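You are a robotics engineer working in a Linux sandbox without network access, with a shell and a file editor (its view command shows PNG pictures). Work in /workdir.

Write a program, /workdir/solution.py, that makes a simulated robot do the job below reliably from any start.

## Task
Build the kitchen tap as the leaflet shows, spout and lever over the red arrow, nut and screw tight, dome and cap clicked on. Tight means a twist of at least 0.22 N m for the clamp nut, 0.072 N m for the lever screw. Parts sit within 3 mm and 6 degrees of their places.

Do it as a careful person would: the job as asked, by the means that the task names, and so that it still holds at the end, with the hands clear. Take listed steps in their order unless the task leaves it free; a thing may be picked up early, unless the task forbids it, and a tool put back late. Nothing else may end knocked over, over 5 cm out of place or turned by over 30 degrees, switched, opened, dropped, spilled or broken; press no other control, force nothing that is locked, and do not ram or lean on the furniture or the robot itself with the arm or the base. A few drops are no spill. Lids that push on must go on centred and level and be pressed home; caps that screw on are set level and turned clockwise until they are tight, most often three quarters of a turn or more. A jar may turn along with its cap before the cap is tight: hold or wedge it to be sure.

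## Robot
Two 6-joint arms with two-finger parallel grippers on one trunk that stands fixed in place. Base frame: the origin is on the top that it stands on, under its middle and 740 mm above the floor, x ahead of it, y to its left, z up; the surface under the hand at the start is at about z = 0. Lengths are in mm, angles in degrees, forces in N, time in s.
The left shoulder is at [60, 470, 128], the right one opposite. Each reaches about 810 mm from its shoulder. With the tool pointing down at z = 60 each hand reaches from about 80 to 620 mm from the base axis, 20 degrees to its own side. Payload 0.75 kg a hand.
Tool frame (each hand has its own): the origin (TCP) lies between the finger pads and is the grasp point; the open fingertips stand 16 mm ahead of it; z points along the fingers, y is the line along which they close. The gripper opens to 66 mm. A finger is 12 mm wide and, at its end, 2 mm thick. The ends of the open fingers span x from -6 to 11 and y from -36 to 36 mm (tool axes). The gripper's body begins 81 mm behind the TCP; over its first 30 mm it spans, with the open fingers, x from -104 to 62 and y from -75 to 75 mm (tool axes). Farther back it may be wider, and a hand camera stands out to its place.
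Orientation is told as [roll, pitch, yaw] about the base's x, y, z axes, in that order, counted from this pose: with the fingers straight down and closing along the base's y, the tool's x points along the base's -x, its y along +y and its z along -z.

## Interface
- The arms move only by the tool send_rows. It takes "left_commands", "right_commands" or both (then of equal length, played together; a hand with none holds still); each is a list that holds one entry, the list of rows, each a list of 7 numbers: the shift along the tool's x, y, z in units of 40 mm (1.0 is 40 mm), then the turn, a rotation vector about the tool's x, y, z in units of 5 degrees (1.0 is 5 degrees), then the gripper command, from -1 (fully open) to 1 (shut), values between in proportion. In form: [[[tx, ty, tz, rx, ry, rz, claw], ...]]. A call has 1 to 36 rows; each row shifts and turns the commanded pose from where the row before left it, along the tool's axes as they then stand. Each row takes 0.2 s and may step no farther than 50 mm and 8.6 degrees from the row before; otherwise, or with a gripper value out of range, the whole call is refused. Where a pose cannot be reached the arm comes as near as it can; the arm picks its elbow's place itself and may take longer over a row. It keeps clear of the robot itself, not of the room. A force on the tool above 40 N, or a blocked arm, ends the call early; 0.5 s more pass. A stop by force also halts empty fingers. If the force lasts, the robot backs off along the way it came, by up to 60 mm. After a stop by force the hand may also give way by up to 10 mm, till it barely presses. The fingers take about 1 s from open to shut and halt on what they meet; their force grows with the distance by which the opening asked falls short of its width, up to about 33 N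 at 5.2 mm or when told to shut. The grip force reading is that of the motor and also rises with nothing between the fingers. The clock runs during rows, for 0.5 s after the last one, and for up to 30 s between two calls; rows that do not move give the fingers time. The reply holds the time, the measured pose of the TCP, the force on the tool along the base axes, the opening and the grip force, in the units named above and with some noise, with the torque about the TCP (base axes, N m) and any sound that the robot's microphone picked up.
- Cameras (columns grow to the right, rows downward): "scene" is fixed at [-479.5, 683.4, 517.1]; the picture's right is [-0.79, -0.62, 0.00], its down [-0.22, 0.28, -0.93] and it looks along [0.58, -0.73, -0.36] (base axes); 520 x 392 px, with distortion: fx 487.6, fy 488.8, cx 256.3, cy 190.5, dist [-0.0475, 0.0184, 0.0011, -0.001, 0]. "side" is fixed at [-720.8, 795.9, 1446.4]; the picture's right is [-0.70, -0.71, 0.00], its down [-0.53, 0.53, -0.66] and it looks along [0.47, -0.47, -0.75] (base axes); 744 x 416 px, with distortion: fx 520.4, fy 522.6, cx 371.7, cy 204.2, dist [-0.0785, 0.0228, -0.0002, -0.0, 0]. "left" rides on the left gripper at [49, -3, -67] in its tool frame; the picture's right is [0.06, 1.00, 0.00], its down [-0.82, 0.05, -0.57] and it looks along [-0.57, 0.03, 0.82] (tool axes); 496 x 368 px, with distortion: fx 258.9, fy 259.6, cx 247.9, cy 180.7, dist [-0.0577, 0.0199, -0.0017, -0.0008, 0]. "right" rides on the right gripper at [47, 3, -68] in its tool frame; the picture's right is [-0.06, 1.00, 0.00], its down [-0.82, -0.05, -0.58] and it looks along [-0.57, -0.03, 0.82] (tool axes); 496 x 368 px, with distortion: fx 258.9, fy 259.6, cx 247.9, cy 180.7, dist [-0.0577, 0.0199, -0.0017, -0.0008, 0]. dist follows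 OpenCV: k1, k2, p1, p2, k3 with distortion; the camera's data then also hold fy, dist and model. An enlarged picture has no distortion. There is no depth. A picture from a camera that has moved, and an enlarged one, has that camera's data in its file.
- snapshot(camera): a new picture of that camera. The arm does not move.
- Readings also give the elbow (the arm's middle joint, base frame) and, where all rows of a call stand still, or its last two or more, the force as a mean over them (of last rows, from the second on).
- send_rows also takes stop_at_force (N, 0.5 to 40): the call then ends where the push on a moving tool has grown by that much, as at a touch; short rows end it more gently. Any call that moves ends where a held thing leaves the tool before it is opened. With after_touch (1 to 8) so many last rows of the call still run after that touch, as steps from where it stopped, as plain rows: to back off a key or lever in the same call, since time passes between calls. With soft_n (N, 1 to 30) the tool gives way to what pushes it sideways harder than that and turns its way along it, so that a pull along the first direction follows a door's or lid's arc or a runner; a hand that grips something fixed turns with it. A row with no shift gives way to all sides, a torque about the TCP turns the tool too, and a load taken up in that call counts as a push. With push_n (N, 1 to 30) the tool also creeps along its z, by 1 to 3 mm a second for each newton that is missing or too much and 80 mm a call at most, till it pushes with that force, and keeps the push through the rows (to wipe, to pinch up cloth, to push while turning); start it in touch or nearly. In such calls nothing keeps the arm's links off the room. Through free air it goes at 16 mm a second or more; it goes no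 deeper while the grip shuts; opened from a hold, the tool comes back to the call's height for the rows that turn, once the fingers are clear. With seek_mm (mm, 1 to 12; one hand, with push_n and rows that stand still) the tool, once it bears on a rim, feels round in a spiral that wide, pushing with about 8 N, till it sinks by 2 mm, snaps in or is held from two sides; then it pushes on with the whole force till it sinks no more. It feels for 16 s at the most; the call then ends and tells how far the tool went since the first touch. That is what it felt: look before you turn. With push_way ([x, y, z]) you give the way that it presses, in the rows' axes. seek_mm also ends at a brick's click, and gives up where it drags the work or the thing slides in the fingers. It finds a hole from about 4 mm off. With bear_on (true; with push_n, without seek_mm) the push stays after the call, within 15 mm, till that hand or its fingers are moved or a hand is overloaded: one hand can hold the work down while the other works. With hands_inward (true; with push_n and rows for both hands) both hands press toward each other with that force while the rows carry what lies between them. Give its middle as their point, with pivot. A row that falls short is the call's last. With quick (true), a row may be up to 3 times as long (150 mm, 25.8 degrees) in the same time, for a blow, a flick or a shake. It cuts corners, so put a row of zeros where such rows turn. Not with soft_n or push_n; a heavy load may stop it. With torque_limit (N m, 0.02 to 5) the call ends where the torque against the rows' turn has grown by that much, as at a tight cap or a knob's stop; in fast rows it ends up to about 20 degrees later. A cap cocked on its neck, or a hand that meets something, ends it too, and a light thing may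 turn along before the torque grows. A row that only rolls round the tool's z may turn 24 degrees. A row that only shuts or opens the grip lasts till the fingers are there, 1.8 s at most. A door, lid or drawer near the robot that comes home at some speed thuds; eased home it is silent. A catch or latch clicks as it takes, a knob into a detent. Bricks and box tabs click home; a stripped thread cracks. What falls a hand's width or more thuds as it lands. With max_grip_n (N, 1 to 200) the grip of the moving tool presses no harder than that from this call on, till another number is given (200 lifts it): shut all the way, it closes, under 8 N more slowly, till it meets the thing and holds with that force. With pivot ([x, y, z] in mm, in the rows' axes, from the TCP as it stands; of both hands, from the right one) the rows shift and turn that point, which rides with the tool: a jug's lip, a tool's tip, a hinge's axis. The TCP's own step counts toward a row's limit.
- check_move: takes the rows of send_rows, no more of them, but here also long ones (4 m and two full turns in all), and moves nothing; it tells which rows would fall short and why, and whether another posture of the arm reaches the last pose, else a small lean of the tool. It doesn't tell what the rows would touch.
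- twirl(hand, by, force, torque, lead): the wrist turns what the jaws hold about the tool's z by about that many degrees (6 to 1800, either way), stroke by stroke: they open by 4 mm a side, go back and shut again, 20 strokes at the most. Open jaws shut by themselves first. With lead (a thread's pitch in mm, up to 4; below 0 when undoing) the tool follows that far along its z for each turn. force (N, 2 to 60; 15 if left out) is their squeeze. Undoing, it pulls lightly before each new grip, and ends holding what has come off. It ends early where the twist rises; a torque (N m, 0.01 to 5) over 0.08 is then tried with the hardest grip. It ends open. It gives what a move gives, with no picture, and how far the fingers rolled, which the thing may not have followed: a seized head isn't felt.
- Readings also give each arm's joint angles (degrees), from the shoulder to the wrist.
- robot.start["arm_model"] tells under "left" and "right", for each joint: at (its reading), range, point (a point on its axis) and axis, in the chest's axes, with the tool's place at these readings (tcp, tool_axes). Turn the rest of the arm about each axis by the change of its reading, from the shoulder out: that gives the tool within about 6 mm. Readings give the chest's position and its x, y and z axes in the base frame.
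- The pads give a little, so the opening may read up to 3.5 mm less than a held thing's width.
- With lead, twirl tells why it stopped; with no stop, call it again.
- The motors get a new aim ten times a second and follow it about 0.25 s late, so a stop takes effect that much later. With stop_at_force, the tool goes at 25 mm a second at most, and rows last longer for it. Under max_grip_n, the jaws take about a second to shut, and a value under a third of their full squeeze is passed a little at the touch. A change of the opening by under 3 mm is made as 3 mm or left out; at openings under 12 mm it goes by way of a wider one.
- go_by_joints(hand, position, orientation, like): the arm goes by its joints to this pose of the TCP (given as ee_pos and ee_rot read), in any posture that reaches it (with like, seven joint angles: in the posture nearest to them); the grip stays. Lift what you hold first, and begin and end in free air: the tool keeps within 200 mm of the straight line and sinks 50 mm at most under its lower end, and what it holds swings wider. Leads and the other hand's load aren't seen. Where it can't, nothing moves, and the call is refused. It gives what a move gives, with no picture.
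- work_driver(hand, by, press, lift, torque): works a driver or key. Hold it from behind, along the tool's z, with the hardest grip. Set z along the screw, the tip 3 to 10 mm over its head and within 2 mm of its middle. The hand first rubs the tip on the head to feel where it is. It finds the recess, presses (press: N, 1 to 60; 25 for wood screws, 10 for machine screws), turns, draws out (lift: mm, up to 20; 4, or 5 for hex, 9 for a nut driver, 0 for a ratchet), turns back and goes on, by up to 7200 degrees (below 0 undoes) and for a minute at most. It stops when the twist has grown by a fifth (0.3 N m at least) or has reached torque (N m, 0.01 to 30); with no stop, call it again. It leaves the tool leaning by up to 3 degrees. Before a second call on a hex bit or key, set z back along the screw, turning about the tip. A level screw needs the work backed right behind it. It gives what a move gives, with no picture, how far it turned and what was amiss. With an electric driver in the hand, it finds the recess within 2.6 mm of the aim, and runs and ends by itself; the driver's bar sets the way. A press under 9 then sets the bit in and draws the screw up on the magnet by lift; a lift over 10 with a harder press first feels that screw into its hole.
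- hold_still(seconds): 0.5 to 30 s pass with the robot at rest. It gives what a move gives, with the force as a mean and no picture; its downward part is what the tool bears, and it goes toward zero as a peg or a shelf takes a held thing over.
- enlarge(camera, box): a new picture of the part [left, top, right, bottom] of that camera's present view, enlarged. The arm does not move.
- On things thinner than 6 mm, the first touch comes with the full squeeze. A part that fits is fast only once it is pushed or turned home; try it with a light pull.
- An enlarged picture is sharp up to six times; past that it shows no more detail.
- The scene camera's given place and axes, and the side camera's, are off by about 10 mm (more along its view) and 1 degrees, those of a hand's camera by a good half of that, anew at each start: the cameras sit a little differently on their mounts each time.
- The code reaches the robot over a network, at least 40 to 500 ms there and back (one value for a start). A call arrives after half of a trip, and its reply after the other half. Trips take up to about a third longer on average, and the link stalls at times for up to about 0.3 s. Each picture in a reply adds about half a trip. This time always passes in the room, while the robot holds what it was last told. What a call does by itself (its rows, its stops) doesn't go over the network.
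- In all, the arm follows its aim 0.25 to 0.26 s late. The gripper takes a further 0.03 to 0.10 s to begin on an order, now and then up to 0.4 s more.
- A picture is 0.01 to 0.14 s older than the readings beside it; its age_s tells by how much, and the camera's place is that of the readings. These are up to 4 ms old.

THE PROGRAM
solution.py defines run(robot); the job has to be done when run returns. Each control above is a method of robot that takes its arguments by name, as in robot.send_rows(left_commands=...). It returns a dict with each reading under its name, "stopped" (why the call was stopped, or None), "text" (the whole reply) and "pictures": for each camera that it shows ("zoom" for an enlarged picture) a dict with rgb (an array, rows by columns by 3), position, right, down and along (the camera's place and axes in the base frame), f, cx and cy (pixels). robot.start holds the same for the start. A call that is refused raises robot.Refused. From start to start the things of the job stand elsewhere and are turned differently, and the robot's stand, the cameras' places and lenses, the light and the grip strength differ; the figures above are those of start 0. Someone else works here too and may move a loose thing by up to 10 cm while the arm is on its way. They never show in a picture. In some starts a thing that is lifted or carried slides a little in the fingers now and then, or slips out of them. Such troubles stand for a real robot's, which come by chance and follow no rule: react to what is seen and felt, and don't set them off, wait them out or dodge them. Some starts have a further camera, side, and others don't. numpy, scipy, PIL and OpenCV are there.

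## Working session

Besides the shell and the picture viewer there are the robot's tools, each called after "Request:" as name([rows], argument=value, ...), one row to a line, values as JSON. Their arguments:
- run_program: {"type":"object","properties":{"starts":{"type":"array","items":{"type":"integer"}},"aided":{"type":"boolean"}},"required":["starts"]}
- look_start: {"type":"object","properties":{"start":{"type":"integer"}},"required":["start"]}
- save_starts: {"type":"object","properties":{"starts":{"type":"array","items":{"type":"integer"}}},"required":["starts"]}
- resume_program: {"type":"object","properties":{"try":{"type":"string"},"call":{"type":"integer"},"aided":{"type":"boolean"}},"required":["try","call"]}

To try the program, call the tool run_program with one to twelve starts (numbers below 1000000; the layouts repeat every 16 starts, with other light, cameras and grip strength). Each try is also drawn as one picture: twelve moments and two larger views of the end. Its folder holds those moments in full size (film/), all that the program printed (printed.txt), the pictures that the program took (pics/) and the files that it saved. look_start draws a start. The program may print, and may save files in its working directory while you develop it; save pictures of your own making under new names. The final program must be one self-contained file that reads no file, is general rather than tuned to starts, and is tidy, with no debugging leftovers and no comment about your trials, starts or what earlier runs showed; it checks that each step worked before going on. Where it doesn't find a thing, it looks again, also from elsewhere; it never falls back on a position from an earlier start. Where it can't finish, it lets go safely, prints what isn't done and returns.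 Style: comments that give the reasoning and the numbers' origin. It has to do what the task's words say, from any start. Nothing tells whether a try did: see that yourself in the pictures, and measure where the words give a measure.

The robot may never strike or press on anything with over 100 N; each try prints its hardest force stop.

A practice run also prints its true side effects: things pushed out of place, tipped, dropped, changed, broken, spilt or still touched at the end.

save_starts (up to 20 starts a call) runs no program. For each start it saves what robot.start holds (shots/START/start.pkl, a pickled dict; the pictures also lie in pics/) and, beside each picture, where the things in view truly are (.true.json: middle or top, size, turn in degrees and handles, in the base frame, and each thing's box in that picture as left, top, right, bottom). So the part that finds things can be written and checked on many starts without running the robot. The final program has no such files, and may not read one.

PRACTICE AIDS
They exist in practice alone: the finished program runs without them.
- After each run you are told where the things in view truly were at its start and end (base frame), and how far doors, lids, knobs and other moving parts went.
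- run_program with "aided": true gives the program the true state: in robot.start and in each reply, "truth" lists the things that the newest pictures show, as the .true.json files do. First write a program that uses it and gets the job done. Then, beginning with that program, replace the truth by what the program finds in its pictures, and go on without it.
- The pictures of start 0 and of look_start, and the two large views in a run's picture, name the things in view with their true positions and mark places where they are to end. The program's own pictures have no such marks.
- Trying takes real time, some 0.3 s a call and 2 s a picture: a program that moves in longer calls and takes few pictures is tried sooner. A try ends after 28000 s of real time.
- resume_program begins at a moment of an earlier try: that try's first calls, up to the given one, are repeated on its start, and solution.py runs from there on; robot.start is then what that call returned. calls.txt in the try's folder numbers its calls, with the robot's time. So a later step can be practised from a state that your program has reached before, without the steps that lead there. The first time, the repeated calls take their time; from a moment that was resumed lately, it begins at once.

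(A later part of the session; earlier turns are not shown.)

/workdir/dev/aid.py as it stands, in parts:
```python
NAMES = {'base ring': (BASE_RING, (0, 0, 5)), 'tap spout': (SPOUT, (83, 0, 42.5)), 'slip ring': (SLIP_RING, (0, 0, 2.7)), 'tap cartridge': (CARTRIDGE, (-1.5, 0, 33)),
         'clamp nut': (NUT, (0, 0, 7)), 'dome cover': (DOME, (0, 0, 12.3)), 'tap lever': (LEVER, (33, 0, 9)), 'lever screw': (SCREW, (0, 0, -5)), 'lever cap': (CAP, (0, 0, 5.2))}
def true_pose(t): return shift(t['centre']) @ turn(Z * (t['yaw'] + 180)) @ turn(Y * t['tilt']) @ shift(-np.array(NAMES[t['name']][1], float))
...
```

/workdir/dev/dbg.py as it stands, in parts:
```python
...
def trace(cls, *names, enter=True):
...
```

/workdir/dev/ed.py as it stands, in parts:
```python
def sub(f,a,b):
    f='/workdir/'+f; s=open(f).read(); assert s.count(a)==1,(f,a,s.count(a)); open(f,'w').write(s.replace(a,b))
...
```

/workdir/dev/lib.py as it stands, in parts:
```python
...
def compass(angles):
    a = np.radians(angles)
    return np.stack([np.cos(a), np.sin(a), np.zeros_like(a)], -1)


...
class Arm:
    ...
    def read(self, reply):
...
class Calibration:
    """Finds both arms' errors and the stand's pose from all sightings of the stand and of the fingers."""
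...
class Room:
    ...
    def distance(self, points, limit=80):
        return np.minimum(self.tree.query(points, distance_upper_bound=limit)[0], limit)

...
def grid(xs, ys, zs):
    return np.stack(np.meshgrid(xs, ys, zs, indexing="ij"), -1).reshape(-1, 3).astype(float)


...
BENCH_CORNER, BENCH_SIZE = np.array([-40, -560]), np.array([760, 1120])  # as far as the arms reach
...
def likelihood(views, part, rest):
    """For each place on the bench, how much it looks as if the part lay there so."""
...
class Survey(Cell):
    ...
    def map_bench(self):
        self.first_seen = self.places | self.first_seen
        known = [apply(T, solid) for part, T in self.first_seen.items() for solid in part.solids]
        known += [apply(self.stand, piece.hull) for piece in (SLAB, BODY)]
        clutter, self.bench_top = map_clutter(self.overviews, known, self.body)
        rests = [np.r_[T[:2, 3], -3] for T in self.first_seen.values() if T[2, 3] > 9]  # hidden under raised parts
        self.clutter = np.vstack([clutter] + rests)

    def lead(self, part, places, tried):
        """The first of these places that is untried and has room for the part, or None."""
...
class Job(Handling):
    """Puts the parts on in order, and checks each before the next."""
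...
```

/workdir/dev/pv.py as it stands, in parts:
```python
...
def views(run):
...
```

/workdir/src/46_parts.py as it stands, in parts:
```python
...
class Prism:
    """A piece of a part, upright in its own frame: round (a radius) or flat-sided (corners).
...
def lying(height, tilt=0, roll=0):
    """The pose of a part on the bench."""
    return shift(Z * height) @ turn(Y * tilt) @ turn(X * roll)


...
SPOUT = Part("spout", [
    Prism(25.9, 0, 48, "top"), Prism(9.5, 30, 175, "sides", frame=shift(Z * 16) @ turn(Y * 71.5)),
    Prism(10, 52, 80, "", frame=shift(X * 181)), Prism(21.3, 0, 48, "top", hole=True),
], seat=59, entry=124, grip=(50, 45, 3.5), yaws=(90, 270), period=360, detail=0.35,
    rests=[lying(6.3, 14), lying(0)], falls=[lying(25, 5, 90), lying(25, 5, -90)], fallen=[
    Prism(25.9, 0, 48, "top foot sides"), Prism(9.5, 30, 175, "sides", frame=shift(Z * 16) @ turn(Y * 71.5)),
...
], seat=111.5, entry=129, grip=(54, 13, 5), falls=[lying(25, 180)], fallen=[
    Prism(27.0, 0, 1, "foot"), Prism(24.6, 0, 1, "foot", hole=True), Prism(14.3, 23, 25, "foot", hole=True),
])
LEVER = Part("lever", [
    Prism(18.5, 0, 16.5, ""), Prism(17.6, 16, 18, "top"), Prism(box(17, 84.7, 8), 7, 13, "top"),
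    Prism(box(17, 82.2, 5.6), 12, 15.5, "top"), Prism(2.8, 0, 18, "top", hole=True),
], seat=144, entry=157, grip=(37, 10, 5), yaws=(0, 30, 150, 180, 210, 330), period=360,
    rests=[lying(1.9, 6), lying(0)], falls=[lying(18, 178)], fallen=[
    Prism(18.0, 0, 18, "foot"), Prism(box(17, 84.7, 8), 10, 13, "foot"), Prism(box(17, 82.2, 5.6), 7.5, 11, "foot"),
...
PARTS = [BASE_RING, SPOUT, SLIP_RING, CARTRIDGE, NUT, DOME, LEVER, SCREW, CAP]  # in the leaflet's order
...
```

```bash
cd /workdir && cat src/72_bench.py src/75_survey.py
```

```text
# ---------------------------------------------------------------- the bench, from many pictures

BENCH_CORNER, BENCH_SIZE = np.array([-40, -560]), np.array([760, 1120])  # as far as the arms reach
CUBE = np.array([5, 5, 8])  # the grain of the map of obstacles
TALLEST = 216  # the driver in its holder; only the leaflet is higher
LEAFLET_SIDE, LEAFLET_TOP, LEAFLET_SLOPE = 212, 266, 0.56  # an A3 sheet that leans back by 30 degrees


def tint(view):
    """The ratio of blue to red, which shadows hardly change."""
    r, _, b = np.log(view.smooth() + 3).transpose(2, 0, 1)
    return b - r


def carve(views, cubes, known):
    """For each cube, how many pictures show the bare bench through it, and how many an unknown thing."""
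    votes = np.zeros((3, len(cubes)), np.uint8)
    for arm in {view.arm for view in views}:
        own = [view for view in views if view.arm is arm]
        counts, tints = np.histogram(np.concatenate([tint(v)[v.fingers() == 0] for v in own]), np.arange(-1, 1, 0.02))
        bench = tints[ndimage.gaussian_filter1d(counts * 1.0, 3).argmax()]
        for view in own:
            bare = np.abs(tint(view) - bench) < 0.17  # half of the way to grey
            kind = np.where(cv2.erode(cv2.medianBlur(bare.astype(np.uint8), 5), None), 1, 2)
            solids = [apply(inv(view.camera), solid) for solid in known]
            covered = view.mask_of([solid for solid in solids if solid[:, 2].min() > 20])
            kind[(view.fingers() | cv2.dilate(covered, None, iterations=4)) > 0] = 0
            for first in range(0, len(cubes), 50000):  # in batches, to save memory
                at = np.round(view.project(cubes[first:first + 50000])).astype(int)
                seen = np.flatnonzero(view.shows(at))
                votes[kind[at[seen, 1], at[seen, 0]], first + seen] += 1
    return votes[1:]


def find_leaflet(floor, bare, covered):
    """The middle of the leaflet's foot, with x to its back: a line with bare bench before and beside it."""
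    patch = grid(*[np.arange(-55, 56) * CUBE[0]] * 2, 0).reshape(111, 111, 3)
    options = []
    for yaw in range(0, 360, 2):
        behind, along, _ = np.moveaxis(patch @ rot(Z * yaw), -1, 0)
        under, round_it = ((np.abs(along) < LEAFLET_SIDE + more) & (behind > -more) & (behind < 40) for more in (0, 30))
        round_it &= ~under
        votes = cv2.filter2D(covered * 1.0 - bare, -1, under / under.sum() - round_it / round_it.sum(),
                             borderType=cv2.BORDER_CONSTANT) * (floor @ compass(yaw) > 0)  # it faces the robot
        options.append((votes.max(), yaw, shift(floor.reshape(-1, 3)[votes.argmax()]) @ turn(Z * yaw)))
    score, _, foot = max(options)
    return foot if score > 1.2 else None  # a perfect match has 2


def map_clutter(views, known, body):
    """Points on all that stands on the bench besides the known solids and the robot, and where parts can lie."""
    axes = [np.arange(low, high, step) for low, high, step in
            zip(np.r_[BENCH_CORNER, 0], np.r_[BENCH_CORNER + BENCH_SIZE, TALLEST + 1], CUBE)]
    cubes = grid(*axes).reshape(*map(len, axes), 3)
    through, stopped = carve(views, cubes.reshape(-1, 3), known).reshape(2, *cubes.shape[:3])
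    filled, floor = through <= stopped / 8, cubes[:, :, 0]  # one picture in nine may err; what none shows is filled
    bare = ~filled[..., 0]
    top = cv2.fillConvexPoly(np.zeros(bare.shape, np.uint8), cv2.convexHull(np.argwhere(bare)[:, ::-1]), 1) > 0
    wall = grid(floor[top, 0].max(), axes[1][::4], np.arange(0, 700, 20))  # may stand right behind the bench
    top = ndimage.binary_erosion(top, iterations=3) & (Room(body * [1, 1, 0]).distance(floor) > 20)
    leaflet, face = find_leaflet(floor, bare, ~bare & (stopped[..., 0] > 0)), np.zeros((0, 3))
    if leaflet is not None:
        face = grid(0, np.linspace(-LEAFLET_SIDE, LEAFLET_SIDE, 54), np.linspace(0, LEAFLET_TOP, 36))
        face = apply(leaflet, face + X * face[:, 2:] * LEAFLET_SLOPE)
        behind, along, _ = np.moveaxis(apply(inv(leaflet), floor), -1, 0)
        top &= (behind < -8) | (np.abs(along) > LEAFLET_SIDE + 10 + np.where(bare, 0, behind / 2))
    filled[..., 0] &= top & ndimage.binary_closing(~bare & (stopped[..., 0] > 0), iterations=3)  # also under a part
    for level in range(1, filled.shape[2]):  # nothing floats, or juts out past its own foot
        filled[..., level] &= filled[..., 0] & ndimage.binary_dilation(filled[..., level - 1])
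    # Paint marks are flat, but carve no better than low blocks. Both are sunk a little, so that they
    # keep parts from being put there, yet not fingers from coming down. What is under 20 mm wide counts so.
    solid = filled & ndimage.binary_opening(filled[..., 0], np.ones((5, 5)))[..., None]
    return np.vstack([wall, face, cubes[solid & ~ndimage.binary_erosion(solid)], floor[filled[..., 0]] - 3 * Z]), top


def edge_field(image, seen):
    """Each pixel's edge as a vector at twice its angle, so that light on dark adds to dark on light."""
    dy, dx = (cv2.Sobel(image, -1, *d) / 8 for d in ((1, 0), (0, 1)))
    xx, xy, yy = (np.einsum("ijk,ijk->ij", a, b) for a, b in ((dx, dx), (dx, dy), (dy, dy)))
    strongest = cv2.dilate(xx + yy, None) + 25 * max(0.5, np.median((xx + yy)[seen]))
    return np.dstack([xx - yy, 2 * xy]) / strongest[..., None]


def specks(image, seen):
    """How far each pixel is unlike its surroundings, and how far darker, which paint and scratches never are."""
    around = cv2.medianBlur(image.astype(np.uint8), 27) + 0.5
    off = (image - around) / (around.mean(-1, keepdims=True) + 2)
    return np.dstack([3 * np.linalg.norm(off, axis=-1), -6 * off.mean(-1)]).clip(0, 1)


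def gleams(image, seen):
    """How far each pixel is brighter than the bench round it."""
    light = image.max(-1)
    return np.dstack([(light / (cv2.medianBlur(light.astype(np.uint8), 121) + 10.0) - 1).clip(0, 1)] * 2)


def laid_over(views, measure, height):
    """The mean of a measure over pictures warped as if from straight above, a pixel to the mm.

    They agree only on what lies at the height for which they are warped.
    """
    total = np.zeros((*BENCH_SIZE, 3), np.float32)
    for view in views:
        corners = view.on_level(grid((0, 1), (0, 1), 0)[:, :2] * view.size, height)[:, :2] - BENCH_CORNER
        low, high = (c.clip(0, BENCH_SIZE - 1).astype(int) for c in (corners.min(0), corners.max(0)))
        lens = np.c_[X * view.f, Y * view.f, np.r_[view.centre, 1]]
        warp = lens @ inv(view.camera)[:3] @ shift(np.r_[BENCH_CORNER + low, height])[:, [1, 0, 3]]
        flat, seen = (cv2.warpPerspective(image, warp, (high + 1 - low)[::-1], flags=cv2.WARP_INVERSE_MAP | cv2.INTER_LINEAR)
                      for image in (view.smooth(), 255 - 255 * view.fingers()))
        seen = cv2.erode(seen, None) == 255
        if seen.any():
            total[low[0]:high[0] + 1, low[1]:high[1] + 1] += np.dstack([measure(flat, seen), seen]) * seen[..., None]
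    return cv2.split(total[..., :2] / (total[..., 2:] + 0.2))


def likelihood(views, part, rest):
    """For each place on the bench, how much it looks as if the part lay there so."""
    def weighed(field, *kernels):
        return [cv2.filter2D(layer, -1, kernel) for layer, kernel in zip(field, kernels)]

    (x, y), votes = np.mgrid[-32:33, -32:33], 0
    if part is SCREW:  # a speck of 19 by 7 mm with some shadow, on plain ground
        field = laid_over(views, specks, rest[2, 3])
        for c, s, _ in compass(np.arange(0, 180, 20)):
            off = np.hypot((np.abs(x * c + y * s) - 6).clip(0), y * c - x * s)
            core, wider, ground = (m / m.sum() for m in (off < 3.5, off < 5.5, np.abs(off - 8.5) < 2.5))
            unlike, darker = weighed(field, core - 1.5 * ground, wider - ground)
            votes = np.maximum(votes, np.minimum(unlike, 0.4) + 2 * np.minimum(darker, 0.15))
        return votes
    if 45 < lean(rest) < 135:  # on its side, a round wall mirrors the ceiling
        return cv2.GaussianBlur(laid_over(views, gleams, rest[2, 3] + part.span / 2)[0], (0, 0), 5)
    rims = [(np.linalg.norm(piece.rim[0], axis=1).mean(), apply(rest, Z * piece.high)[2])
            for piece in part.pieces if "top" in piece.edges and len(piece.corners) >= 12]
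    for radius, height in rims:
        ring, twice = np.exp(-0.5 * (np.hypot(x, y) - radius) ** 2), 2 * np.arctan2(y, x)
        votes += sum(weighed(laid_over(views, edge_field, height), ring * np.cos(twice), ring * np.sin(twice)))
    return votes / sum(2 * np.pi * radius for radius, _ in rims)


def likely_places(views, part, lost):
    """Where the part may lie, the likeliest first. True places mostly score over 0.65."""
    peaks = []
    for level, rest in itertools.product([0] + [SLAB_TOP] * lost, part.rests + part.falls[-1:] * lost):
        votes = likelihood(views, part, shift(Z * level) @ rest)
        for at in np.argwhere((votes > 0.4) & (votes == cv2.dilate(votes, np.ones((21, 21))))):
            peaks.append((-votes[tuple(at)], *(BENCH_CORNER + at), level))
    return [np.array(peak[1:], float) for peak in sorted(peaks)]


# ---------------------------------------------------------------- finding the parts

LYING = [0.7, 0.7, 10, 10, 10, 1.5]  # how far a part on the bench may be from a guess: degrees, then mm
LEANING = [5, 5, 10, 10, 10, 3]


def same_way(part, T, like):
    """Of the poses in which the part looks the same as in T, the one turned most like the other."""
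    angle = swing(T[:3, 2], T[:3, 0], like[:3, 0])
    return T @ turn(Z * (angle - (wrap(angle, part.period) if part.period else 0)))


def over(place, part, T):
    """A pose shifted level till the part's mark is over a place."""
    return shift((place - apply(T, part.mark)) * [1, 1, 0]) @ T


def fit_screw(view, guesses, reach):
    """A lying screw's edges mirror the bench, but its thread and facets stand out as a patch of fine detail."""
    view = view.reduced(guesses[0][:3, 3], SCREW.detail)
    overlay = Overlay(view, view.camera, SCREW.outline, view.fingers())
    span, shown = int(reach / SCREW.detail), 1 - overlay.hidden
    detail = cv2.GaussianBlur(((overlay.image - cv2.GaussianBlur(overlay.image, (0, 0), 1.2)) ** 2).sum(-1), (0, 0), 1)
    detail = np.pad(detail / (detail + 36 * max(0.1, np.median(detail))), span)
    likeness, best = 0, guesses[0]
    for T in guesses:
        drawn = view.mask_of([apply(overlay.to_camera @ T, solid) for solid in SCREW.solids])
        apart = cv2.distanceTransform(1 - drawn, cv2.DIST_L2, 3)
        core, ground = (apart < 1.5) * shown, (np.abs(apart - 6) < 4) * shown
        if core.sum() > 400:  # a third of it
            x, y, w, h = cv2.boundingRect(core | ground)
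            pattern = (core / core.sum() - ground / ground.sum())[y:y + h, x:x + w].astype(np.float32)
            votes = cv2.matchTemplate(detail[y:y + h + 2 * span, x:x + w + 2 * span], pattern, cv2.TM_CCORR)
            _, score, _, at = cv2.minMaxLoc(votes)
            if score > likeness:
                mark = apply(T, SCREW.mark)
                likeness, best = score, over(view.on_level(view.project(mark) + at - span, mark[2]), SCREW, T)
    fit = refine([overlay], best, best, [0.7, 0.7, 4, 0.5, 0.5, 0.5], (3, 2, 1.5))
    return fit._replace(share=min(1.4 * likeness, fit.share + 0.2))  # scaled to match the other parts' shares


def stripes(view, poses):
    """How plainly the spout's tube shows at each pose: its back mirrors the ceiling, its flanks the bench."""
    light, scores = np.where(view.fingers(SPOUT), np.nan, np.log(view.smooth()[..., 0] + 3)), []
    for T in poses:
        tube = T @ SPOUT.pieces[1].frame
        spine = apply(tube, grid(0, 0, np.arange(50, 170, 4)))
        sight = unit(view.camera[:3, 3] - spine)
        back, aside = spine + 10 * unit(sight + Z), unit(np.cross(tube[:3, 2], sight))
        at = view.project(back[:, None] + aside[:, None] * np.arange(-11.5, 12)[:, None]).astype(np.float32)
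        left, near, far, right = cv2.remap(light, at, None, cv2.INTER_LINEAR, borderValue=np.nan).reshape(-1, 4, 6).mean(2).T
        contrast = np.tanh(2 * (near - left)) + np.tanh(2 * (far - right))
        scores.append(np.nansum(contrast) / 2 / len(spine))
    return np.array(scores)


def swung(part, T, yaws):
    """The pose turned by each of these angles about the upright through the part's mark."""
    return [over(apply(T, part.mark), part, turn(Z * yaw) @ T) for yaw in yaws]


def aimed(view, T, reach):
    """The spout's pose, turned onto the stripe of its tube; the outline alone may settle on a highlight."""
    poses = swung(SPOUT, T, np.arange(-reach, reach + 0.1, 0.5))
    scores = stripes(view, poses)
    return poses[scores.argmax()] if scores.max() > 0.3 else None


def with_heading(view, part, T):
    """The pose, if the picture also shows which way the part points, or else None."""
    if part.toppled(T):
        return T
    if part is SPOUT:
        return aimed(view, T, 15)
    if part is CARTRIDGE:
        poses = [T @ turn(Z * yaw) for yaw in range(0, 360, 90)]  # the stem is square
        keys = [view.mask_of([apply(inv(view.camera) @ P, part.solids[-1])]) for P in poses]
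        redness = np.array([(key * (np.log(view.smooth() + 3) @ RED)).sum() / (key.sum() + 1) for key in keys])
        return poses[redness.argmax()] if redness.max() > max(0, np.sort(redness)[-2]) + 0.2 else None
    if part is LEVER:
        counts = [fit_part(view, part, [T @ turn(Z * yaw)], 1, LYING).count for yaw in (0, 120, 240)]
        return T if counts[0] > max(counts[1:]) + 18 else None
    return T


def fit_lying(view, part, guesses):
    if part is SCREW:
        return fit_screw(view, guesses, 10)
    toppled = part.toppled(guesses[0])
    if part is SPOUT and not toppled:
        guesses = [guesses[k] for k in np.argsort(-stripes(view, guesses))[:6]]
    fit = fit_part(view, part, guesses, 35 if toppled else 10, LYING)
    return max([fit] + [fit_part(view, part, [shift(Z * rise) @ fit.pose], 5, LYING) for rise in (-3, 3)], key=worth)


def fit_leaning(view, part, T):
    """The pose of a part that lies about as in T, but has one side up on something."""
    level = T[2, 3] - part.span * lean(T) / 115  # a part that tips on its rim rises by its radius times the angle
    tilts = [shift(Z * (level + part.span * angle / 115)) @ turn(compass(way) * angle)
             for angle in (8, 16) for way in range(0, 360, 30)]
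    guesses = [over(apply(T, part.mark), part, tilt @ turn(Z * heading(T))) for tilt in tilts]
    fit = max((fit_part(view, part, guesses[k::3], 15, LEANING) for k in range(3)), key=worth)
    return fit_part(view, part, [fit.pose @ turn(Z * yaw) for yaw in (0, -5, 5, -10, 10)], 3, LEANING)


def best_of(view, fits):
    """The part whose fit is best, and that fit. Parts are taken to lean only if none fits well as it is."""
    if max(fit.share for _, fit in fits) < 0.7:
        leaning = [(part, fit_leaning(view, part, fit.pose)) for part, fit in fits if lean(fit.pose) < 45]
        fits = fits + [(part, fit) for part, fit in leaning if fit.share > 0.7]
    return max(fits, key=lambda item: item[1].share * (item[1].count > 20))


def identify(view, place, parts, lost=None):
    """Which of these parts lies at a place, and how, or None. The rings are much alike, so the best match counts."""
    def fit_as(part, rests):
        long = part in (SPOUT, LEVER) or 45 < lean(rests[0]) < 135
        yaws = range(0, 360, 5) if long else range(0, part.period or 1, 10)
        return fit_lying(view, part, [T for rest in rests for T in swung(part, over(place, part, shift(place) @ rest), yaws)])

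    ways = {part: [part.rests] + [[fall] for fall in part.falls if part is lost] for part in parts}
    part, fit = best_of(view, [(part, max((fit_as(part, rests) for rests in ways[part]), key=worth)) for part in parts])
    return (part, fit.pose) if fit.share > 0.62 and fit.count > 20 else None


def extent(part):
    """How far round its mark a picture has to reach to tell what the part is and how it is turned."""
    return {SPOUT: 130, LEVER: 90, SCREW: 22}.get(part, 42)


class Survey(Cell):
    """Finds the parts: pictures from high up give leads, and a closer look settles each."""

    def __init__(self, robot):
        super().__init__(robot)
        self.bench_top = None  # where on the bench a part can lie
        self.first_seen = {}

    @property
    def fitter(self):
        """Only the nearer arm reaches the top of the tap with its fingers upright."""
        return self.nearest(self.stand[:3, 3])[0]

    def on_tap(self, part):
        T = self.places.get(part)
        return T is not None and np.linalg.norm((T - self.stand)[:2, 3]) < 5 and T[2, 3] > SLAB_TOP - 3

    def lose(self, part, why):
        self.last_seen[part] = self.places.pop(part)[:3, 3]
        raise Trouble(f"the {part.name} {why}")

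    def map_bench(self):
        self.first_seen = self.places | self.first_seen
        known = [apply(T, solid) for part, T in self.first_seen.items() for solid in part.solids]
        known += [apply(self.stand, piece.hull) for piece in (SLAB, BODY)]
        clutter, self.bench_top = map_clutter(self.overviews, known, self.body)
        rests = [np.r_[T[:2, 3], -3] for T in self.first_seen.values() if T[2, 3] > 9]  # hidden under raised parts
        self.clutter = np.vstack([clutter] + rests)

    def lead(self, part, places, tried):
        """The first of these places that is untried and has room for the part, or None."""
        room = self.room(clutter=part is SCREW)  # the larger parts count as clutter themselves till they are found
        for place in places:
            x, y, level = apply(inv(self.stand), place)
            if (self.bench_top[tuple(((place[:2] - BENCH_CORNER) / CUBE[:2]).astype(int))]
                    and SLAB.holds([(x, y, 1)])[0] == (level > 0) and math.hypot(x, y) > BODY_RADIUS + part.span / 2
                    and min(np.linalg.norm(place - arm.chain.shoulder) for arm in self.arms) < 680  # in reach
                    and room.distance(place + grid(0, 0, np.arange(12, 61, 4))).min() > 10
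                    and all(np.linalg.norm(place - other) > 12 for other in tried)):
                return place
        return None

    def inspect(self, place, sought):
        """Look closely at a place, from several sides if need be, and note whichever part lies there."""
        misses, loose = 0, [part for part in PARTS if not self.on_tap(part)]
        for slant in (0, -12, 10, -22, 20):
            distances = np.arange(170 + extent(sought), 420, 50)
            middle = place + Z * sought.mark.clip(0)
            if misses < 2 and (arm := self.face(middle, distances, [PLUMB + slant])):
                view = arm.look(middle, extent(sought))
                part, T = identify(view, place, loose, sought if sought in self.first_seen else None) or (None, None)
                if part is None:
                    misses += 1
                elif extent(part) != extent(sought):
                    sought = part
                elif (T := with_heading(view, part, T)) is not None:
                    self.places[part] = T
                    return

    def search(self, parts, views, tried, lost=False):
        likely = {part: likely_places(views, part, lost) for part in parts if part not in self.places}
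        for _ in range(4):
            leads = [(part, place) for part in likely
                     if part not in self.places and (place := self.lead(part, likely[part], tried)) is not None]
            for part, place in sorted(leads, key=lambda lead: -lead[1][1]):  # one arm's side, then the other's
                if part not in self.places and all(np.linalg.norm(place - other) > 12 for other in tried):
                    tried.append(place)
                    self.last_seen.setdefault(part, place)
                    self.inspect(place, part)
        if self.places.keys() - self.first_seen.keys() - {SCREW}:
            self.map_bench()

    def locate(self, part):
        """If a part is missing, look where it last was, then round the tap, then over all the bench."""
        near, tap = self.last_seen.get(part, self.stand[:3, 3])[:2], self.stand[:2, 3]
        around, tried = 130 * compass(np.arange(45, 360, 90))[:, :2], []
        for spots in ([near], near + around, tap + around, LOOKOUTS, LOOKOUTS * [1, 1.3] + [-60, 0]):
            if part not in self.places:
                self.search([part], self.scan(spots), tried, lost=True)
        return part in self.places

    def survey(self):
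        large = [part for part in PARTS if part is not SCREW]
        self.map_bench()
        self.search(large, self.details, [])
        for part in large:
            self.locate(part)
        # From above, anything may be as tall as the driver; views from the side tell its true height.
        tall = self.clutter[(self.clutter[:, 2] == 10 * CUBE[2]) & (np.abs(self.clutter[:, 1]) < 440)]
        for _ in range(3):
            if len(tall):
                same = np.linalg.norm(tall - tall[np.abs(tall[:, 1]).argmin()], axis=1) < 140
                middle, tall = tall[same].mean(0), tall[~same]
                self.overviews += self.tour(self.nearest(middle)[0], middle, (260, 330), (-15, 5), 4)
        self.map_bench()
        self.search([SCREW], self.details, [])
        self.locate(SCREW)

    def relook(self, arm, part):
        """Fit a part afresh from where the arm is."""
        T = self.places[part]
        view = arm.look(apply(T, part.corners), 10)
        yaws = (0, -5, 5, -10, 10, -15, 15) if part.period or part is SCREW else (0,)
        _, fit = best_of(view, [(part, fit_lying(view, part, swung(part, T, yaws)))])
        if fit.share < 0.5:
            self.lose(part, "is not where it was")
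        self.places[part] = same_way(part, fit.pose, T)
        if np.linalg.norm(rotvec(inv(T) @ self.places[part])) > 10:
            raise Trouble(f"the {part.name} has turned")
```

```bash
cd /workdir && cat dev/t17.py && cat dev/x7.py && cat dev/x5.py && cat dev/ed.py && cat dev/ds.py
```

```text
"""toppled parts offline: leads and fits"""
from ds import *
import re,lib,time
R=[(2,CAP,97),(4,CAP,97),(7,CAP,101),(9,CAP,104),(12,CAP,101),(2,CARTRIDGE,137),(9,CARTRIDGE,136),(10,CARTRIDGE,130),(13,CARTRIDGE,119),(10,DOME,108),(13,DOME,108),(2,LEVER,126),(10,LEVER,119),(2,SPOUT,171),(9,SPOUT,169),
   (10,CAP,97),(13,CAP,97),(12,DOME,112),(2,DOME,115),(12,LEVER,123),(12,CARTRIDGE,133),(10,SPOUT,163),(12,SPOUT,166)]
fl=lib.fit_lying; F=[]
def f(view,part,g): r=fl(view,part,g); F.append((part,r)); return r
lib.fit_lying=f; ims=[]; C={}
for k,p,i in R:
    if sys.argv[1:] and p.name[:3] not in sys.argv[1:]: continue
    run=f'/workdir/runs/026_start{k}'; S,vs=views(run); txt=open(run+'/trace.txt').read()
    m=re.findall(rf'CLOSE {p.name} (\d+) \((\[.*?\]), (\S+), (\d+)',txt); at=np.array(eval(m[-1][1]))*[1,1,0]
    if p in (SPOUT,LEVER): at=at-compass(float(m[-1][2]))*(83 if p is SPOUT else 33)
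    P=likely_places(vs[i-4:i],p,True); P=[q for q in P if q[2]==0]; near=[n for n,q in enumerate(P) if np.linalg.norm(q-at)<32]
    place=P[near[0]] if near else at; out=[]
    for j in [int(x[0]) for x in m][:2]:
        F.clear(); r=identify(vs[j],place,[p],p); out.append(' '.join(f'{lean(g.pose):.0f}:{g.share:.2f}/{g.count}' for _,g in F)+f' => {r and round(lean(r[1]))}')
        if j==i and int(m[-1][3])>45: ims.append(draw(vs[j],p.outline,max([g for _,g in F[1:]],key=worth).pose))
    print(k,p.name,m[-1][3],'lead',near[:1],len(P),'|',' | '.join(out),flush=True)
mont(ims[-12:],'v/a.png',4,0.7)
def main(robot):
    c = Job(robot)
    c.persist(c.get_bearings, tries=2); c.persist(c.survey, tries=3)
    D.drops = []
    for part in (CAP, DOME, LEVER, CARTRIDGE, NUT, BASE_RING, SPOUT):
        def drop():
            c.need(part); T, room = c.places[part], c.room(part)
            arm, grip = next(((arm, g) for arm in c.nearest(T[:3, 3]) for g in c.grips(arm, part, T, room, False)), (None, None))
            if arm is None: raise Trouble('no grip')
            c.take(arm, part, grip); arm.lift(c.dice.uniform(60, 150))
            way = unit((c.stand - arm.tool)[:3, 3] * [1, 1, 0]); q = arm.solve(shift(way * 70) @ arm.tool)
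            arm.part, arm.opening = None, FULL_OPENING
            arm.send([arm.hoist(q)] if q is not None else [], 28, rest=4)
            first = len(D.views); robot.snapshot(camera='scene'); D.views.append(dict(side='scene', clock=D.clock))
            at = np.array(tr(part)[0]); log('DROP', part.name, 'from', r1(arm.tool[:3, 3]), tr(part), 'views', first + 1)
            c.clutter = np.vstack([c.clutter, at + grid(*[np.arange(-40, 41, 10)] * 2, 30)])
            c.scan([arm.tool[:2, 3]])
            for slant in (0, -12, -24):
                if a := c.face(at, np.arange(170 + extent(part), 420, 50), [PLUMB + slant]): a.look(at, extent(part)); log('CLOSE', part.name, len(D.views) - 1, tr(part))
        c.try_to(drop, tries=3)
    log('FINAL', c.faults)
trace(Job, 'inspect', 'search', 'survey', 'relook', 'point', 'bearing', 'put_aside', 'clear_away', 'map_bench', 'stand_back')
D.quiet = 0
_log = log
def log(*a):
    if not (D.quiet and str(a[0]).startswith('fit v')): _log(*a)
_bo, _fl, _wh, _id = best_of, fit_lying, with_heading, identify
def fit_lying(*a):
    D.quiet += 1
    try: return _fl(*a)
    finally: D.quiet -= 1
def best_of(view, fits):
    D.quiet += 1
    try: p, f = _bo(view, fits)
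    finally: D.quiet -= 1
    D.views[view.index]['fits'] = [(p.name, f.pose, f.share, f.count)]
    log(f'BEST v{view.index}', p.name, short(f), 'mark', r1(apply(f.pose, p.mark)), 'true', tr(p), [(q.name[:4], round(float(g.share), 2)) for q, g in sorted(fits, key=lambda i: -i[1].share)[:3]])
    return p, f
def with_heading(view, part, T):
    D.quiet += 1
    try: r = _wh(view, part, T)
    finally: D.quiet -= 1
    if part.period == 360: log('heading', short(r))
    return r
_lg = Job.let_go
def let_go(c, arm, *a):
    if D.truth and arm.part in (SCREW, CAP) and arm.tool[2, 3] > 100: arm.look([apply(c.stand, Z * 168)], 22); log('pic', len(D.views) - 1, tr(arm.part))
    _lg(c, arm, *a)
Job.let_go = let_go
_st = Job.straddle
def straddle(c, part, T):
    _st(c, part, T)
    if D.truth and part is SCREW: c.fitter.look([c.home(part)[:3, 3] + Z * 5], 25); log('pic', len(D.views) - 1, tr(part))
Job.straddle = straddle
def main(robot):
    real_run(robot); log('FINAL', [tr(p) for p in (SPOUT, LEVER, SCREW, CAP)], {p.name: round(float(t), 3) for p, t in D.cell.twists.items()}, D.cell.faults)
def sub(f,a,b):
    f='/workdir/'+f; s=open(f).read(); assert s.count(a)==1,(f,a,s.count(a)); open(f,'w').write(s.replace(a,b))
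def between(f,a,b,new):
    f='/workdir/'+f; s=open(f).read(); assert s.count(a)==1,(f,a,s.count(a)); i=s.index(a); j=s.index(b,i) if b else len(s); open(f,'w').write(s[:i]+new+s[j:])
"""survey dataset"""
from pv import *
exec(open('/workdir/dev/aid.py').read().split('def refresh')[0])
RUNS=sorted(glob.glob('/workdir/runs/023_*'))
def cell(run,cls=None):
    S,vs=views(run); c=(cls or Job)(S['robot']); c.arms=[S['arms']['left'],S['arms']['right']]
    c.calibration=Calibration(c.arms,S['stand']); c.overviews=[vs[i] for i in S['overviews'] if i<68]; c.details=[vs[i] for i in S['details']]
    T={}
    for v in vs[:68]: T.update(getattr(v,'truth',{}))
    c.truth=T; c.true={p:true_pose(T[n]) for n,(p,_) in NAMES.items() if n in T}; c.centres={p:np.array(T[n]['centre']) for n,(p,_) in NAMES.items() if n in T}; c.vs=vs; c.name=run[-2:]
    return c
```

```bash
cd /workdir && cat dev/dbg.py dev/aid.py dev/tr.py dev/o.sh dev/s.sh dev/t.sh build.py
```

```text
# ======== development only ========
import pickle, os, time, traceback
np.set_printoptions(precision=2, suppress=True, linewidth=220)
class D:
    f = None; clock = 0; n = 0; truth = {}; depth = 0; L = []; views = []; calls = 0; cell = None; text = ''; snaps = {}
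def log(*a):
    if D.f is None: D.f = open('trace.txt', 'w')
    print(f'{D.clock:6.1f}', ' ' * D.depth, *a, file=D.f, flush=True)
def r1(v): return np.round(np.asarray(v, float), 1)
def ps(T): return f'{r1(T[:3, 3])} h{heading(T):.1f} l{lean(T):.1f}'
class Log:
    def __init__(s, robot):
        s.r = robot; s.start = robot.start; s.Refused = robot.Refused; s.add('start', {}, robot.start)
    def add(s, name, kw, r):
        q = {k: v for k, v in r.items() if k not in ('pictures', 'text')}
        q['pictures'] = {c: {k: v for k, v in p.items() if k != 'rgb'} for c, p in r.get('pictures', {}).items()}
        D.L.append((name, kw, q)); D.clock = r.get('clock', D.clock); D.calls += 1
        for t in r.get('truth', []): D.truth[t['name']] = t
        if name not in ('start', 'enlarge', 'snapshot'):
            ex = [l for l in r['text'].split('\n') if not l.startswith(('left_', 'right_', 'chest', 'clock', 'stops so')) and 'joints allow' not in l]
            if ex: log('>>', name, ' | '.join(ex)[:420])
    def __getattr__(s, name):
        def f(**kw):
            c = D.cell
            if c: D.snaps[D.calls] = dict({a.side: (a.aim.copy(), a.opening, a.part and a.part.name, a.held) for a in c.arms}, places={p.name: T for p, T in c.places.items()}, done=[p.name for p in c.done])
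            r = getattr(s.r, name)(**kw); s.add(name, kw, r); return r
        return f
def short(a):
    if isinstance(a, Arm): return a.side
    if isinstance(a, Part): return a.name
    if isinstance(a, Fit): return f'Fit({ps(a.pose)} s{a.share:.2f} n{a.count})'
    if isinstance(a, np.ndarray): return ps(a) if a.shape == (4, 4) else str(r1(a)) if a.size < 8 else '..'
    if isinstance(a, (float, np.floating)): return f'{a:.2f}'
    if isinstance(a, (int, bool, str, np.bool_, np.integer, type(None))): return str(a)
    if isinstance(a, tuple) and len(a) < 4: return '(' + ','.join(short(x) for x in a) + ')'
    return '.'
def trace(cls, *names, enter=True):
    for name in names:
        def make(fn, name):
            def g(self, *a, **k):
                head = f'{name}({",".join(short(x) for x in a)})'
                if enter: log(head, f'#{D.calls}'); D.depth += 1
                try: r = fn(self, *a, **k)
                except Trouble as e: log('!!', name, e); raise
                finally: D.depth -= enter
                if not enter: log(head, '->', short(r))
                elif r is not None: log(name, '->', short(r))
                return r
            return g
        if hasattr(cls, name): setattr(cls, name, make(getattr(cls, name), name))
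def draw(view, outline, T, camera=None, hidden=None, text='', im=None):
    o = Overlay(view, view.camera if camera is None else camera, outline, view.fingers() if hidden is None else hidden)
    im = view.rgb[:, :, ::-1].copy() if im is None else im
    _, at, _, _ = o.lay(T); _, found, _, cl = o.match(T, 2)
    for a, f, c in zip(at, found, cl): cv2.circle(im, tuple(np.round(a * 8).astype(int)), 7, (0, 255, 0) if c > 0 and np.linalg.norm(a - f) < 1.5 else (255, 0, 255), -1, cv2.LINE_AA, 3)
    cv2.putText(im, text, (3, 360), 0, .45, (0, 0, 255))
    return im
_picture = Arm.picture
def picture(self, *a):
    v = _picture(self, *a); v.index = len(D.views)
    D.views.append(dict(side=self.side, q=v.q, width=v.width, f=v.f, centre=v.centre, clock=D.clock, truth=dict(D.truth), part=self.part and self.part.name, held=self.held))
    return v
Arm.picture = picture
_fit_part = fit_part
def fit_part(view, part, *a, **k):
    fit = _fit_part(view, part, *a, **k)
    log(f'fit v{view.index}', part.name, short(fit)); D.views[view.index].setdefault('fits', []).append((part.name, fit.pose, fit.share, fit.count))
    return fit
_nudge = Arm.nudge
def nudge(self, move, twist=(0, 0, 0), point=TIP, *a, **k):
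    before = apply(self.tool, point); r = _nudge(self, move, twist, point, *a, **k)
    log('.', r1(move), r1(twist), 'got', r1(apply(self.tool, point) - before), 'at', r1(apply(self.tool, point)), 'F', np.round(self.force), 'M', np.round(self.moment, 2), 'w', self.width)
    return r
Arm.nudge = nudge
_settle = Arm.settle
def settle(self, T, point=TIP, *a, **k):
    n = D.calls; r = _settle(self, T, point, *a, **k); m = self.miss(T, point)
    log('settle', r, D.calls - n, r1(m[0]), r1(m[1])); return r
Arm.settle = settle
trace(Calibration, 'add_stand', 'add_fingers', enter=False)
def save():
    c = D.cell
    pickle.dump(D.L, open('log.pkl', 'wb'))
    pickle.dump(dict(snaps=D.snaps, overviews=[v.index for v in c.overviews], details=[v.index for v in c.details], views=D.views, errors={a.side: a.errors for a in c.arms}, stand=c.calibration and c.stand, clutter=c.clutter,
                     places={p.name: T for p, T in c.places.items()}), open('state.pkl', 'wb'))
_init = Cell.__init__
def init(self, robot): D.cell = self; _init(self, robot)
Cell.__init__ = init
real_run = globals().get('run')
def run(robot):
    t = time.process_time()
    try: main(Log(robot))
    except Exception: log(traceback.format_exc()); print("CRASH", traceback.format_exc()[-100:])
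    finally: log('cpu', round(time.process_time() - t)); save()
NAMES = {'base ring': (BASE_RING, (0, 0, 5)), 'tap spout': (SPOUT, (83, 0, 42.5)), 'slip ring': (SLIP_RING, (0, 0, 2.7)), 'tap cartridge': (CARTRIDGE, (-1.5, 0, 33)),
         'clamp nut': (NUT, (0, 0, 7)), 'dome cover': (DOME, (0, 0, 12.3)), 'tap lever': (LEVER, (33, 0, 9)), 'lever screw': (SCREW, (0, 0, -5)), 'lever cap': (CAP, (0, 0, 5.2))}
def true_pose(t): return shift(t['centre']) @ turn(Z * (t['yaw'] + 180)) @ turn(Y * t['tilt']) @ shift(-np.array(NAMES[t['name']][1], float))
def refresh(c):
    c.robot.snapshot(camera='scene'); D.views.append(dict(side='scene', clock=D.clock))
    for n, (p, _) in NAMES.items():
        if p not in c.fitted and n in D.truth: c.places[p] = true_pose(D.truth[n])
def tr(part):
    t = [D.truth.get(n) for n, (p, _) in NAMES.items() if p is part][0]
    return t and (t['centre'], wrap(t['yaw'] + 180), t['tilt'], t['foot_top_z'])
def aided_survey(c):
    for n, (p, _) in NAMES.items():
        if n in D.truth: c.places[p] = true_pose(D.truth[n])
    d = np.array(D.truth['cross screwdriver']['centre']) * [1, 1, 0]; t = D.truth['leaflet']; s = c.stand[:3, 3]
    leaf = grid(np.arange(-210, 211, 8), 0, np.arange(0, 266, 8)); leaf[:, 1] = -97 + leaf[:, 2] * 0.5
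    c.clutter = np.vstack([apply(shift(np.array(t['centre']) * [1, 1, 0]) @ turn(Z * t['yaw']), leaf), Prism(20, 0, 212, '').skin() + d, Prism(box(-22, 22, 45), 0, 70, '').skin() + d,
        Prism(box(-22, 22, 45), 0, 25, '').skin() + d + [0, 45, 0], Prism(box(-20, 20, 20), 0, 52, '').skin() + s + [65, 350, 0], Prism(box(-14, 14, 28), 0, 10, '').skin() + s + [-60, 260, 0]])
def peek(c, point=None, r=70):
    """the fixed scene camera, enlarged on the tap"""
    p = c.robot.start['pictures']['scene']; d = (apply(c.stand, Z * 130) if point is None else point) - p['position']; z = d @ p['along']
    u = np.array([p['cx'] + p['f'] * (d @ p['right']) / z, p['cy'] + p['f'] * (d @ p['down']) / z]); h = max(r * p['f'] / z, 33) * np.array([1.33, 1]); S = np.array(p['rgb'].shape[1::-1])
    u = np.clip(u, h, S - h); c.robot.enlarge(camera='scene', box=[int(v) for v in (*(u - h), *(u + h))]); D.views.append(dict(side='scene', clock=D.clock)); log('peek', len(D.views) - 1)
def quick_scan():
    def scan(self, arm, spots):
        for spot in spots:
            self.travel(arm, next(self.clear_viewpoints(arm, np.r_[spot, 0], (365, 400), (24, 16)))); self.overviews.append(arm.picture((0, 0), (1, 1)))
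    Cell.scan = scan
trace(Job, 'take', 'bring', 'set_down', 'let_go', 'put_on', 'tighten', 'straddle', 'pull_tight', 'recover', 'locate', 'tamp', 'align')
trace(Arm, 'press')
_poise = Arm.poise
def poise(self, T, point):
    n = D.calls; _poise(self, T, point); m = self.miss(T, point); log('poise', r1(apply(T, point)[2]), 'n', D.calls - n, 'miss', r1(m[0]), r1(m[1]), 'F', np.round(self.force))
Arm.poise = poise
_grip = Arm.grip
def grip(self, *a, **k): _grip(self, *a, **k); log('grip', r1(a), k.get('max_grip_n', ''), 'w', self.width, 'F', np.round(self.force), 'tip', r1(apply(self.tool, TIP * Z)))
Arm.grip = grip
_sink = Arm.sink
def sink(self, T, point, step, force):
    n = D.calls; r = _sink(self, T, point, step, force); m = self.miss(T, point)
    log('sink', r1(apply(T, point)[2]), 'n', D.calls - n, 'miss', r1(m[0]), r1(m[1]), 'F', np.round(self.force)); return r
Arm.sink = sink
_roll = Arm.roll
def roll(self, a, *b, **k):
    r = _roll(self, a, *b, **k); log('roll' if abs(a) > 5 else '. [roll]', r1(a), 'q6', r1(self.q[5]), 'tw', round(self.twist, 3), 'tip', r1(apply(self.tool, TIP * Z) - D.cell.stand[:3, 3]), 'F', np.round(self.force), 'w', self.width); return r
Arm.roll = roll
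_ch = Handling.check_hold
def check_hold(self, arm):
    h = arm.held; r = _ch(self, arm); log('hold change', r1(to_six(inv(h) @ arm.held)), 'w', arm.width, 'true', tr(arm.part)); return r
Handling.check_hold = check_hold
_measure = Job.measure
def measure(self, part):
    try: r = _measure(self, part); log('RESULT', part.name, ps(r), tr(part), self.fitter.heard); return r
    except Trouble: log('RESULT', part.name, 'none', tr(part)); raise
Job.measure = measure
_install = Job.install
def install(self, part): log('=====', part.name, tr(part), f'#{D.calls}'); return _install(self, part)
Job.install = install
#!/bin/bash
# o.sh RUNPREFIX: overview of troubles
for d in runs/$1*; do echo "## $d"; grep -E '!!|passed its|FINAL|crack|thud|Error|tamp\(|align\(|bearing -> -?([3-9]|[1-9][0-9])' $d/trace.txt | awk '{if ($2=="!!") {if ($1==t) next; t=$1} print}' | sed 's/  */ /g; s/\[ /[/g; s/ \]/]/g; s/\.0\([],)]\)/\1/g; s/FINAL.*{/FINAL {/; s/(the readings.*//; s/the commanded pose.*//' | cut -c1-${W:-130}; done
#!/bin/bash
# s.sh RUN from-regex to-regex [full]: section of the trace
awk -v a="$2" -v b="$3" 'p==0 && $0~a {p=1} p==1 {print} p==1 && $0~b && !($0~a) {exit}' runs/$1/trace.txt | { if [ -z "$4" ]; then grep -v '^ *[0-9.]* *\. \['; else cat; fi; } | sed 's/  */ /g; s/\[ /[/g; s/ \]/]/g; s/\.0\([],)]\)/\1/g; s/\. / /g; s/\.\]/]/g; s/(the readings are from after the stop)//; s/the commanded pose is now the measured one//' | cut -c1-${W:-140}
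#!/bin/bash
# t.sh RUN t0 t1 [brief]
awk -v a=$2 -v b=$3 '$1+0>=a && $1+0<=b' runs/$1/trace.txt | { if [ -n "$4" ]; then grep -v '^ *[0-9.]* *\. \['; else cat; fi; } | sed 's/  */ /g; s/\[ /[/g; s/ \]/]/g' | cut -c1-${W:-200}
import sys,glob
src=''.join(open(f).read() for f in sorted(glob.glob('/workdir/src/*.py')))
open('/workdir/dev/lib.py','w').write(src)
open('/workdir/solution.py','w').write(src+''.join('\n'+open('/workdir/dev/'+f).read() for f in sys.argv[1:]))
```

```bash
cd /workdir && export OMP_NUM_THREADS=1 && python3 - <<'E'
import sys; sys.path.insert(0,'/workdir/dev')
from ed import *
sub('src/46_parts.py','''Prism(27.0, 0, 1, "foot"), Prism(24.6, 0, 1, "foot", hole=True), Prism(14.3, 23, 25, "foot", hole=True),''','''Prism(27.9, 0, 1, "foot"), Prism(25.7, 0, 1, "foot", hole=True), Prism(14.3, 24.5, 25, "foot", hole=True),''')
sub('dev/t17.py','p.outline','p.fallen.outline')
E
python3 build.py
cat > dev/t18.py <<'E'
"""leads for dropped parts, filtered"""
from ds import *
import re,lib,pickle
for k in (2,4,7,9,10,12,13):
    run=f'/workdir/runs/026_start{k}'; S,vs=views(run); txt=open(run+'/trace.txt').read()
    c=Job(S['robot']); c.arms=[S['arms']['left'],S['arms']['right']]; c.calibration=Calibration(c.arms,S['stand'])
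    drops=re.findall(r'DROP (.*?) from .* views (\d+)',txt)
    first=int(drops[0][1])-1
    T={}
    for v in vs[:first-3]: T.update(getattr(v,'truth',{}))
    c.places={p:true_pose(T[n]) for n,(p,_) in NAMES.items() if n in T}
    c.overviews=[vs[i] for i in S['overviews'] if i<first]; c.map_bench()
    for name,i in drops:
        i=int(i); p=[q for q in PARTS if q.name==name][0]; n=[n for n,(q,_) in NAMES.items() if q is p][0]
        if not hasattr(vs[min(i+5,len(vs)-1)],'truth') or not hasattr(vs[i+1],'truth'): continue
        T=vs[i+5].truth; t=T[n]
        if t['tilt']<45: continue
        c.places={q:true_pose(T[m]) for m,(q,_) in NAMES.items() if m in T and q is not p}
        at=np.array(t['centre'])*[1,1,0]
        if p in (SPOUT,LEVER): at=at-compass(t['yaw']+180)*(83 if p is SPOUT else 33)
        out=[]
        for rest in (p.rests[0],lying(p.span/2,90)):
            votes=likelihood(vs[i+1:i+5],p,rest)
            pk=sorted([(-votes[tuple(a)],*(BENCH_CORNER+a),0) for a in np.argwhere((votes>0.2)&(votes==cv2.dilate(votes,np.ones((21,21)))))])
            room=c.room(); r=[]
            for q in pk:
                pl=np.array(q[1:],float)
                if len(r)<5 and c.lead(p,[pl],[]) is not None: r.append(f"{-q[0]:.2f}"+(f'*{np.linalg.norm(pl-at):.0f}' if np.linalg.norm(pl-at)<35 else '')+('c' if room.distance(pl+grid(0,0,np.arange(12,61,4))).min()<=10 else ''))
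            out.append(' '.join(r))
        print(k,name,t['tilt'],round(t['centre'][2]),'|',' | '.join(out),flush=True)
E
python3 dev/t18.py; python3 dev/t17.py dom
```

```text
2 cap 180 5 | 0.81*7 0.36 0.35c 0.33c 0.32 | 0.93*29 0.91 0.90 0.88 0.83
2 lever 178 9 | 0.83*3 0.28 0.25c 0.23 0.22 | 0.91 0.90 0.89 0.89 0.83
2 cartridge 90 16 | 0.36 0.35 0.33c 0.30*17 0.30c | 0.93 0.91 0.90 0.88 0.85*10
2 spout 90 19 | 0.34 0.33c 0.29 0.24c 0.21*33 | 0.87 0.83 0.83 0.81 0.81
4 cap 180 5 | 0.45 0.44c 0.42 0.39 0.38*7 | 0.91 0.90 0.83 0.80 0.78
7 cap 180 5 | 0.41*6 0.41 0.40c 0.36c 0.30c | 0.90 0.90c 0.83 0.82 0.80
9 cap 180 5 | 0.87*2 0.50 0.45 0.38c 0.36c | 0.93 0.90 0.90 0.89c 0.84
9 lever 90 15 | 0.33 0.30*2 0.30*11 0.27 0.24 | 0.94 0.91 0.90 0.87 0.80
9 cartridge 90 18 | 0.25 0.23 0.23 0.22 0.22 | 0.90 0.88 0.84 0.80 0.79
9 spout 90 19 | 0.60 0.37c 0.29 0.29*23 0.27 | 0.94 0.90 0.89 0.89 0.83
10 dome 180 12 | 0.73*1 0.38 0.34 0.29c 0.27 | 0.94*31 0.90c 0.87 0.83 0.82c
10 lever 178 9 | 0.29 0.29c 0.28 0.27 0.23 | 0.91 0.83 0.81 0.79 0.68
10 cartridge 90 19 | 0.41*20 0.40 0.32c 0.30 0.28 | 0.87c 0.83 0.83 0.83 0.82
12 cap 180 5 | 0.77*1 0.40 0.39 0.38c 0.37c | 0.92*30 0.91 0.90 0.88 0.87
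12 clamp nut 180 7 | 0.78*6 0.27 0.27c 0.23 0.22 | 0.91 0.89 0.89 0.88 0.85
13 dome 180 12 | 0.85*2 0.27c 0.25 0.22c | 0.93 0.90 0.90c 0.88 0.83
13 cartridge 90 17 | 0.42 0.41 0.39*13 0.37c 0.35 | 0.94 0.90 0.89 0.88c 0.87
10 dome 180 lead [0] 2 | 0:0.37/53 180:0.84/121 => 180 | 0:0.39/56 179:0.78/113 => 179
13 dome 180 lead [0] 5 | 0:0.37/53 180:0.88/127 => 180 | 0:0.53/76 179:0.80/115 => 179
12 dome 0 lead [0] 4 | 0:0.99/143 180:0.38/54 => 0 | 0:0.97/139 180:0.27/39 => 0
2 dome 0 lead [0] 4 | 0:0.97/139 179:0.36/52 => 0 | 0:0.96/138 180:0.27/39 => 0
```

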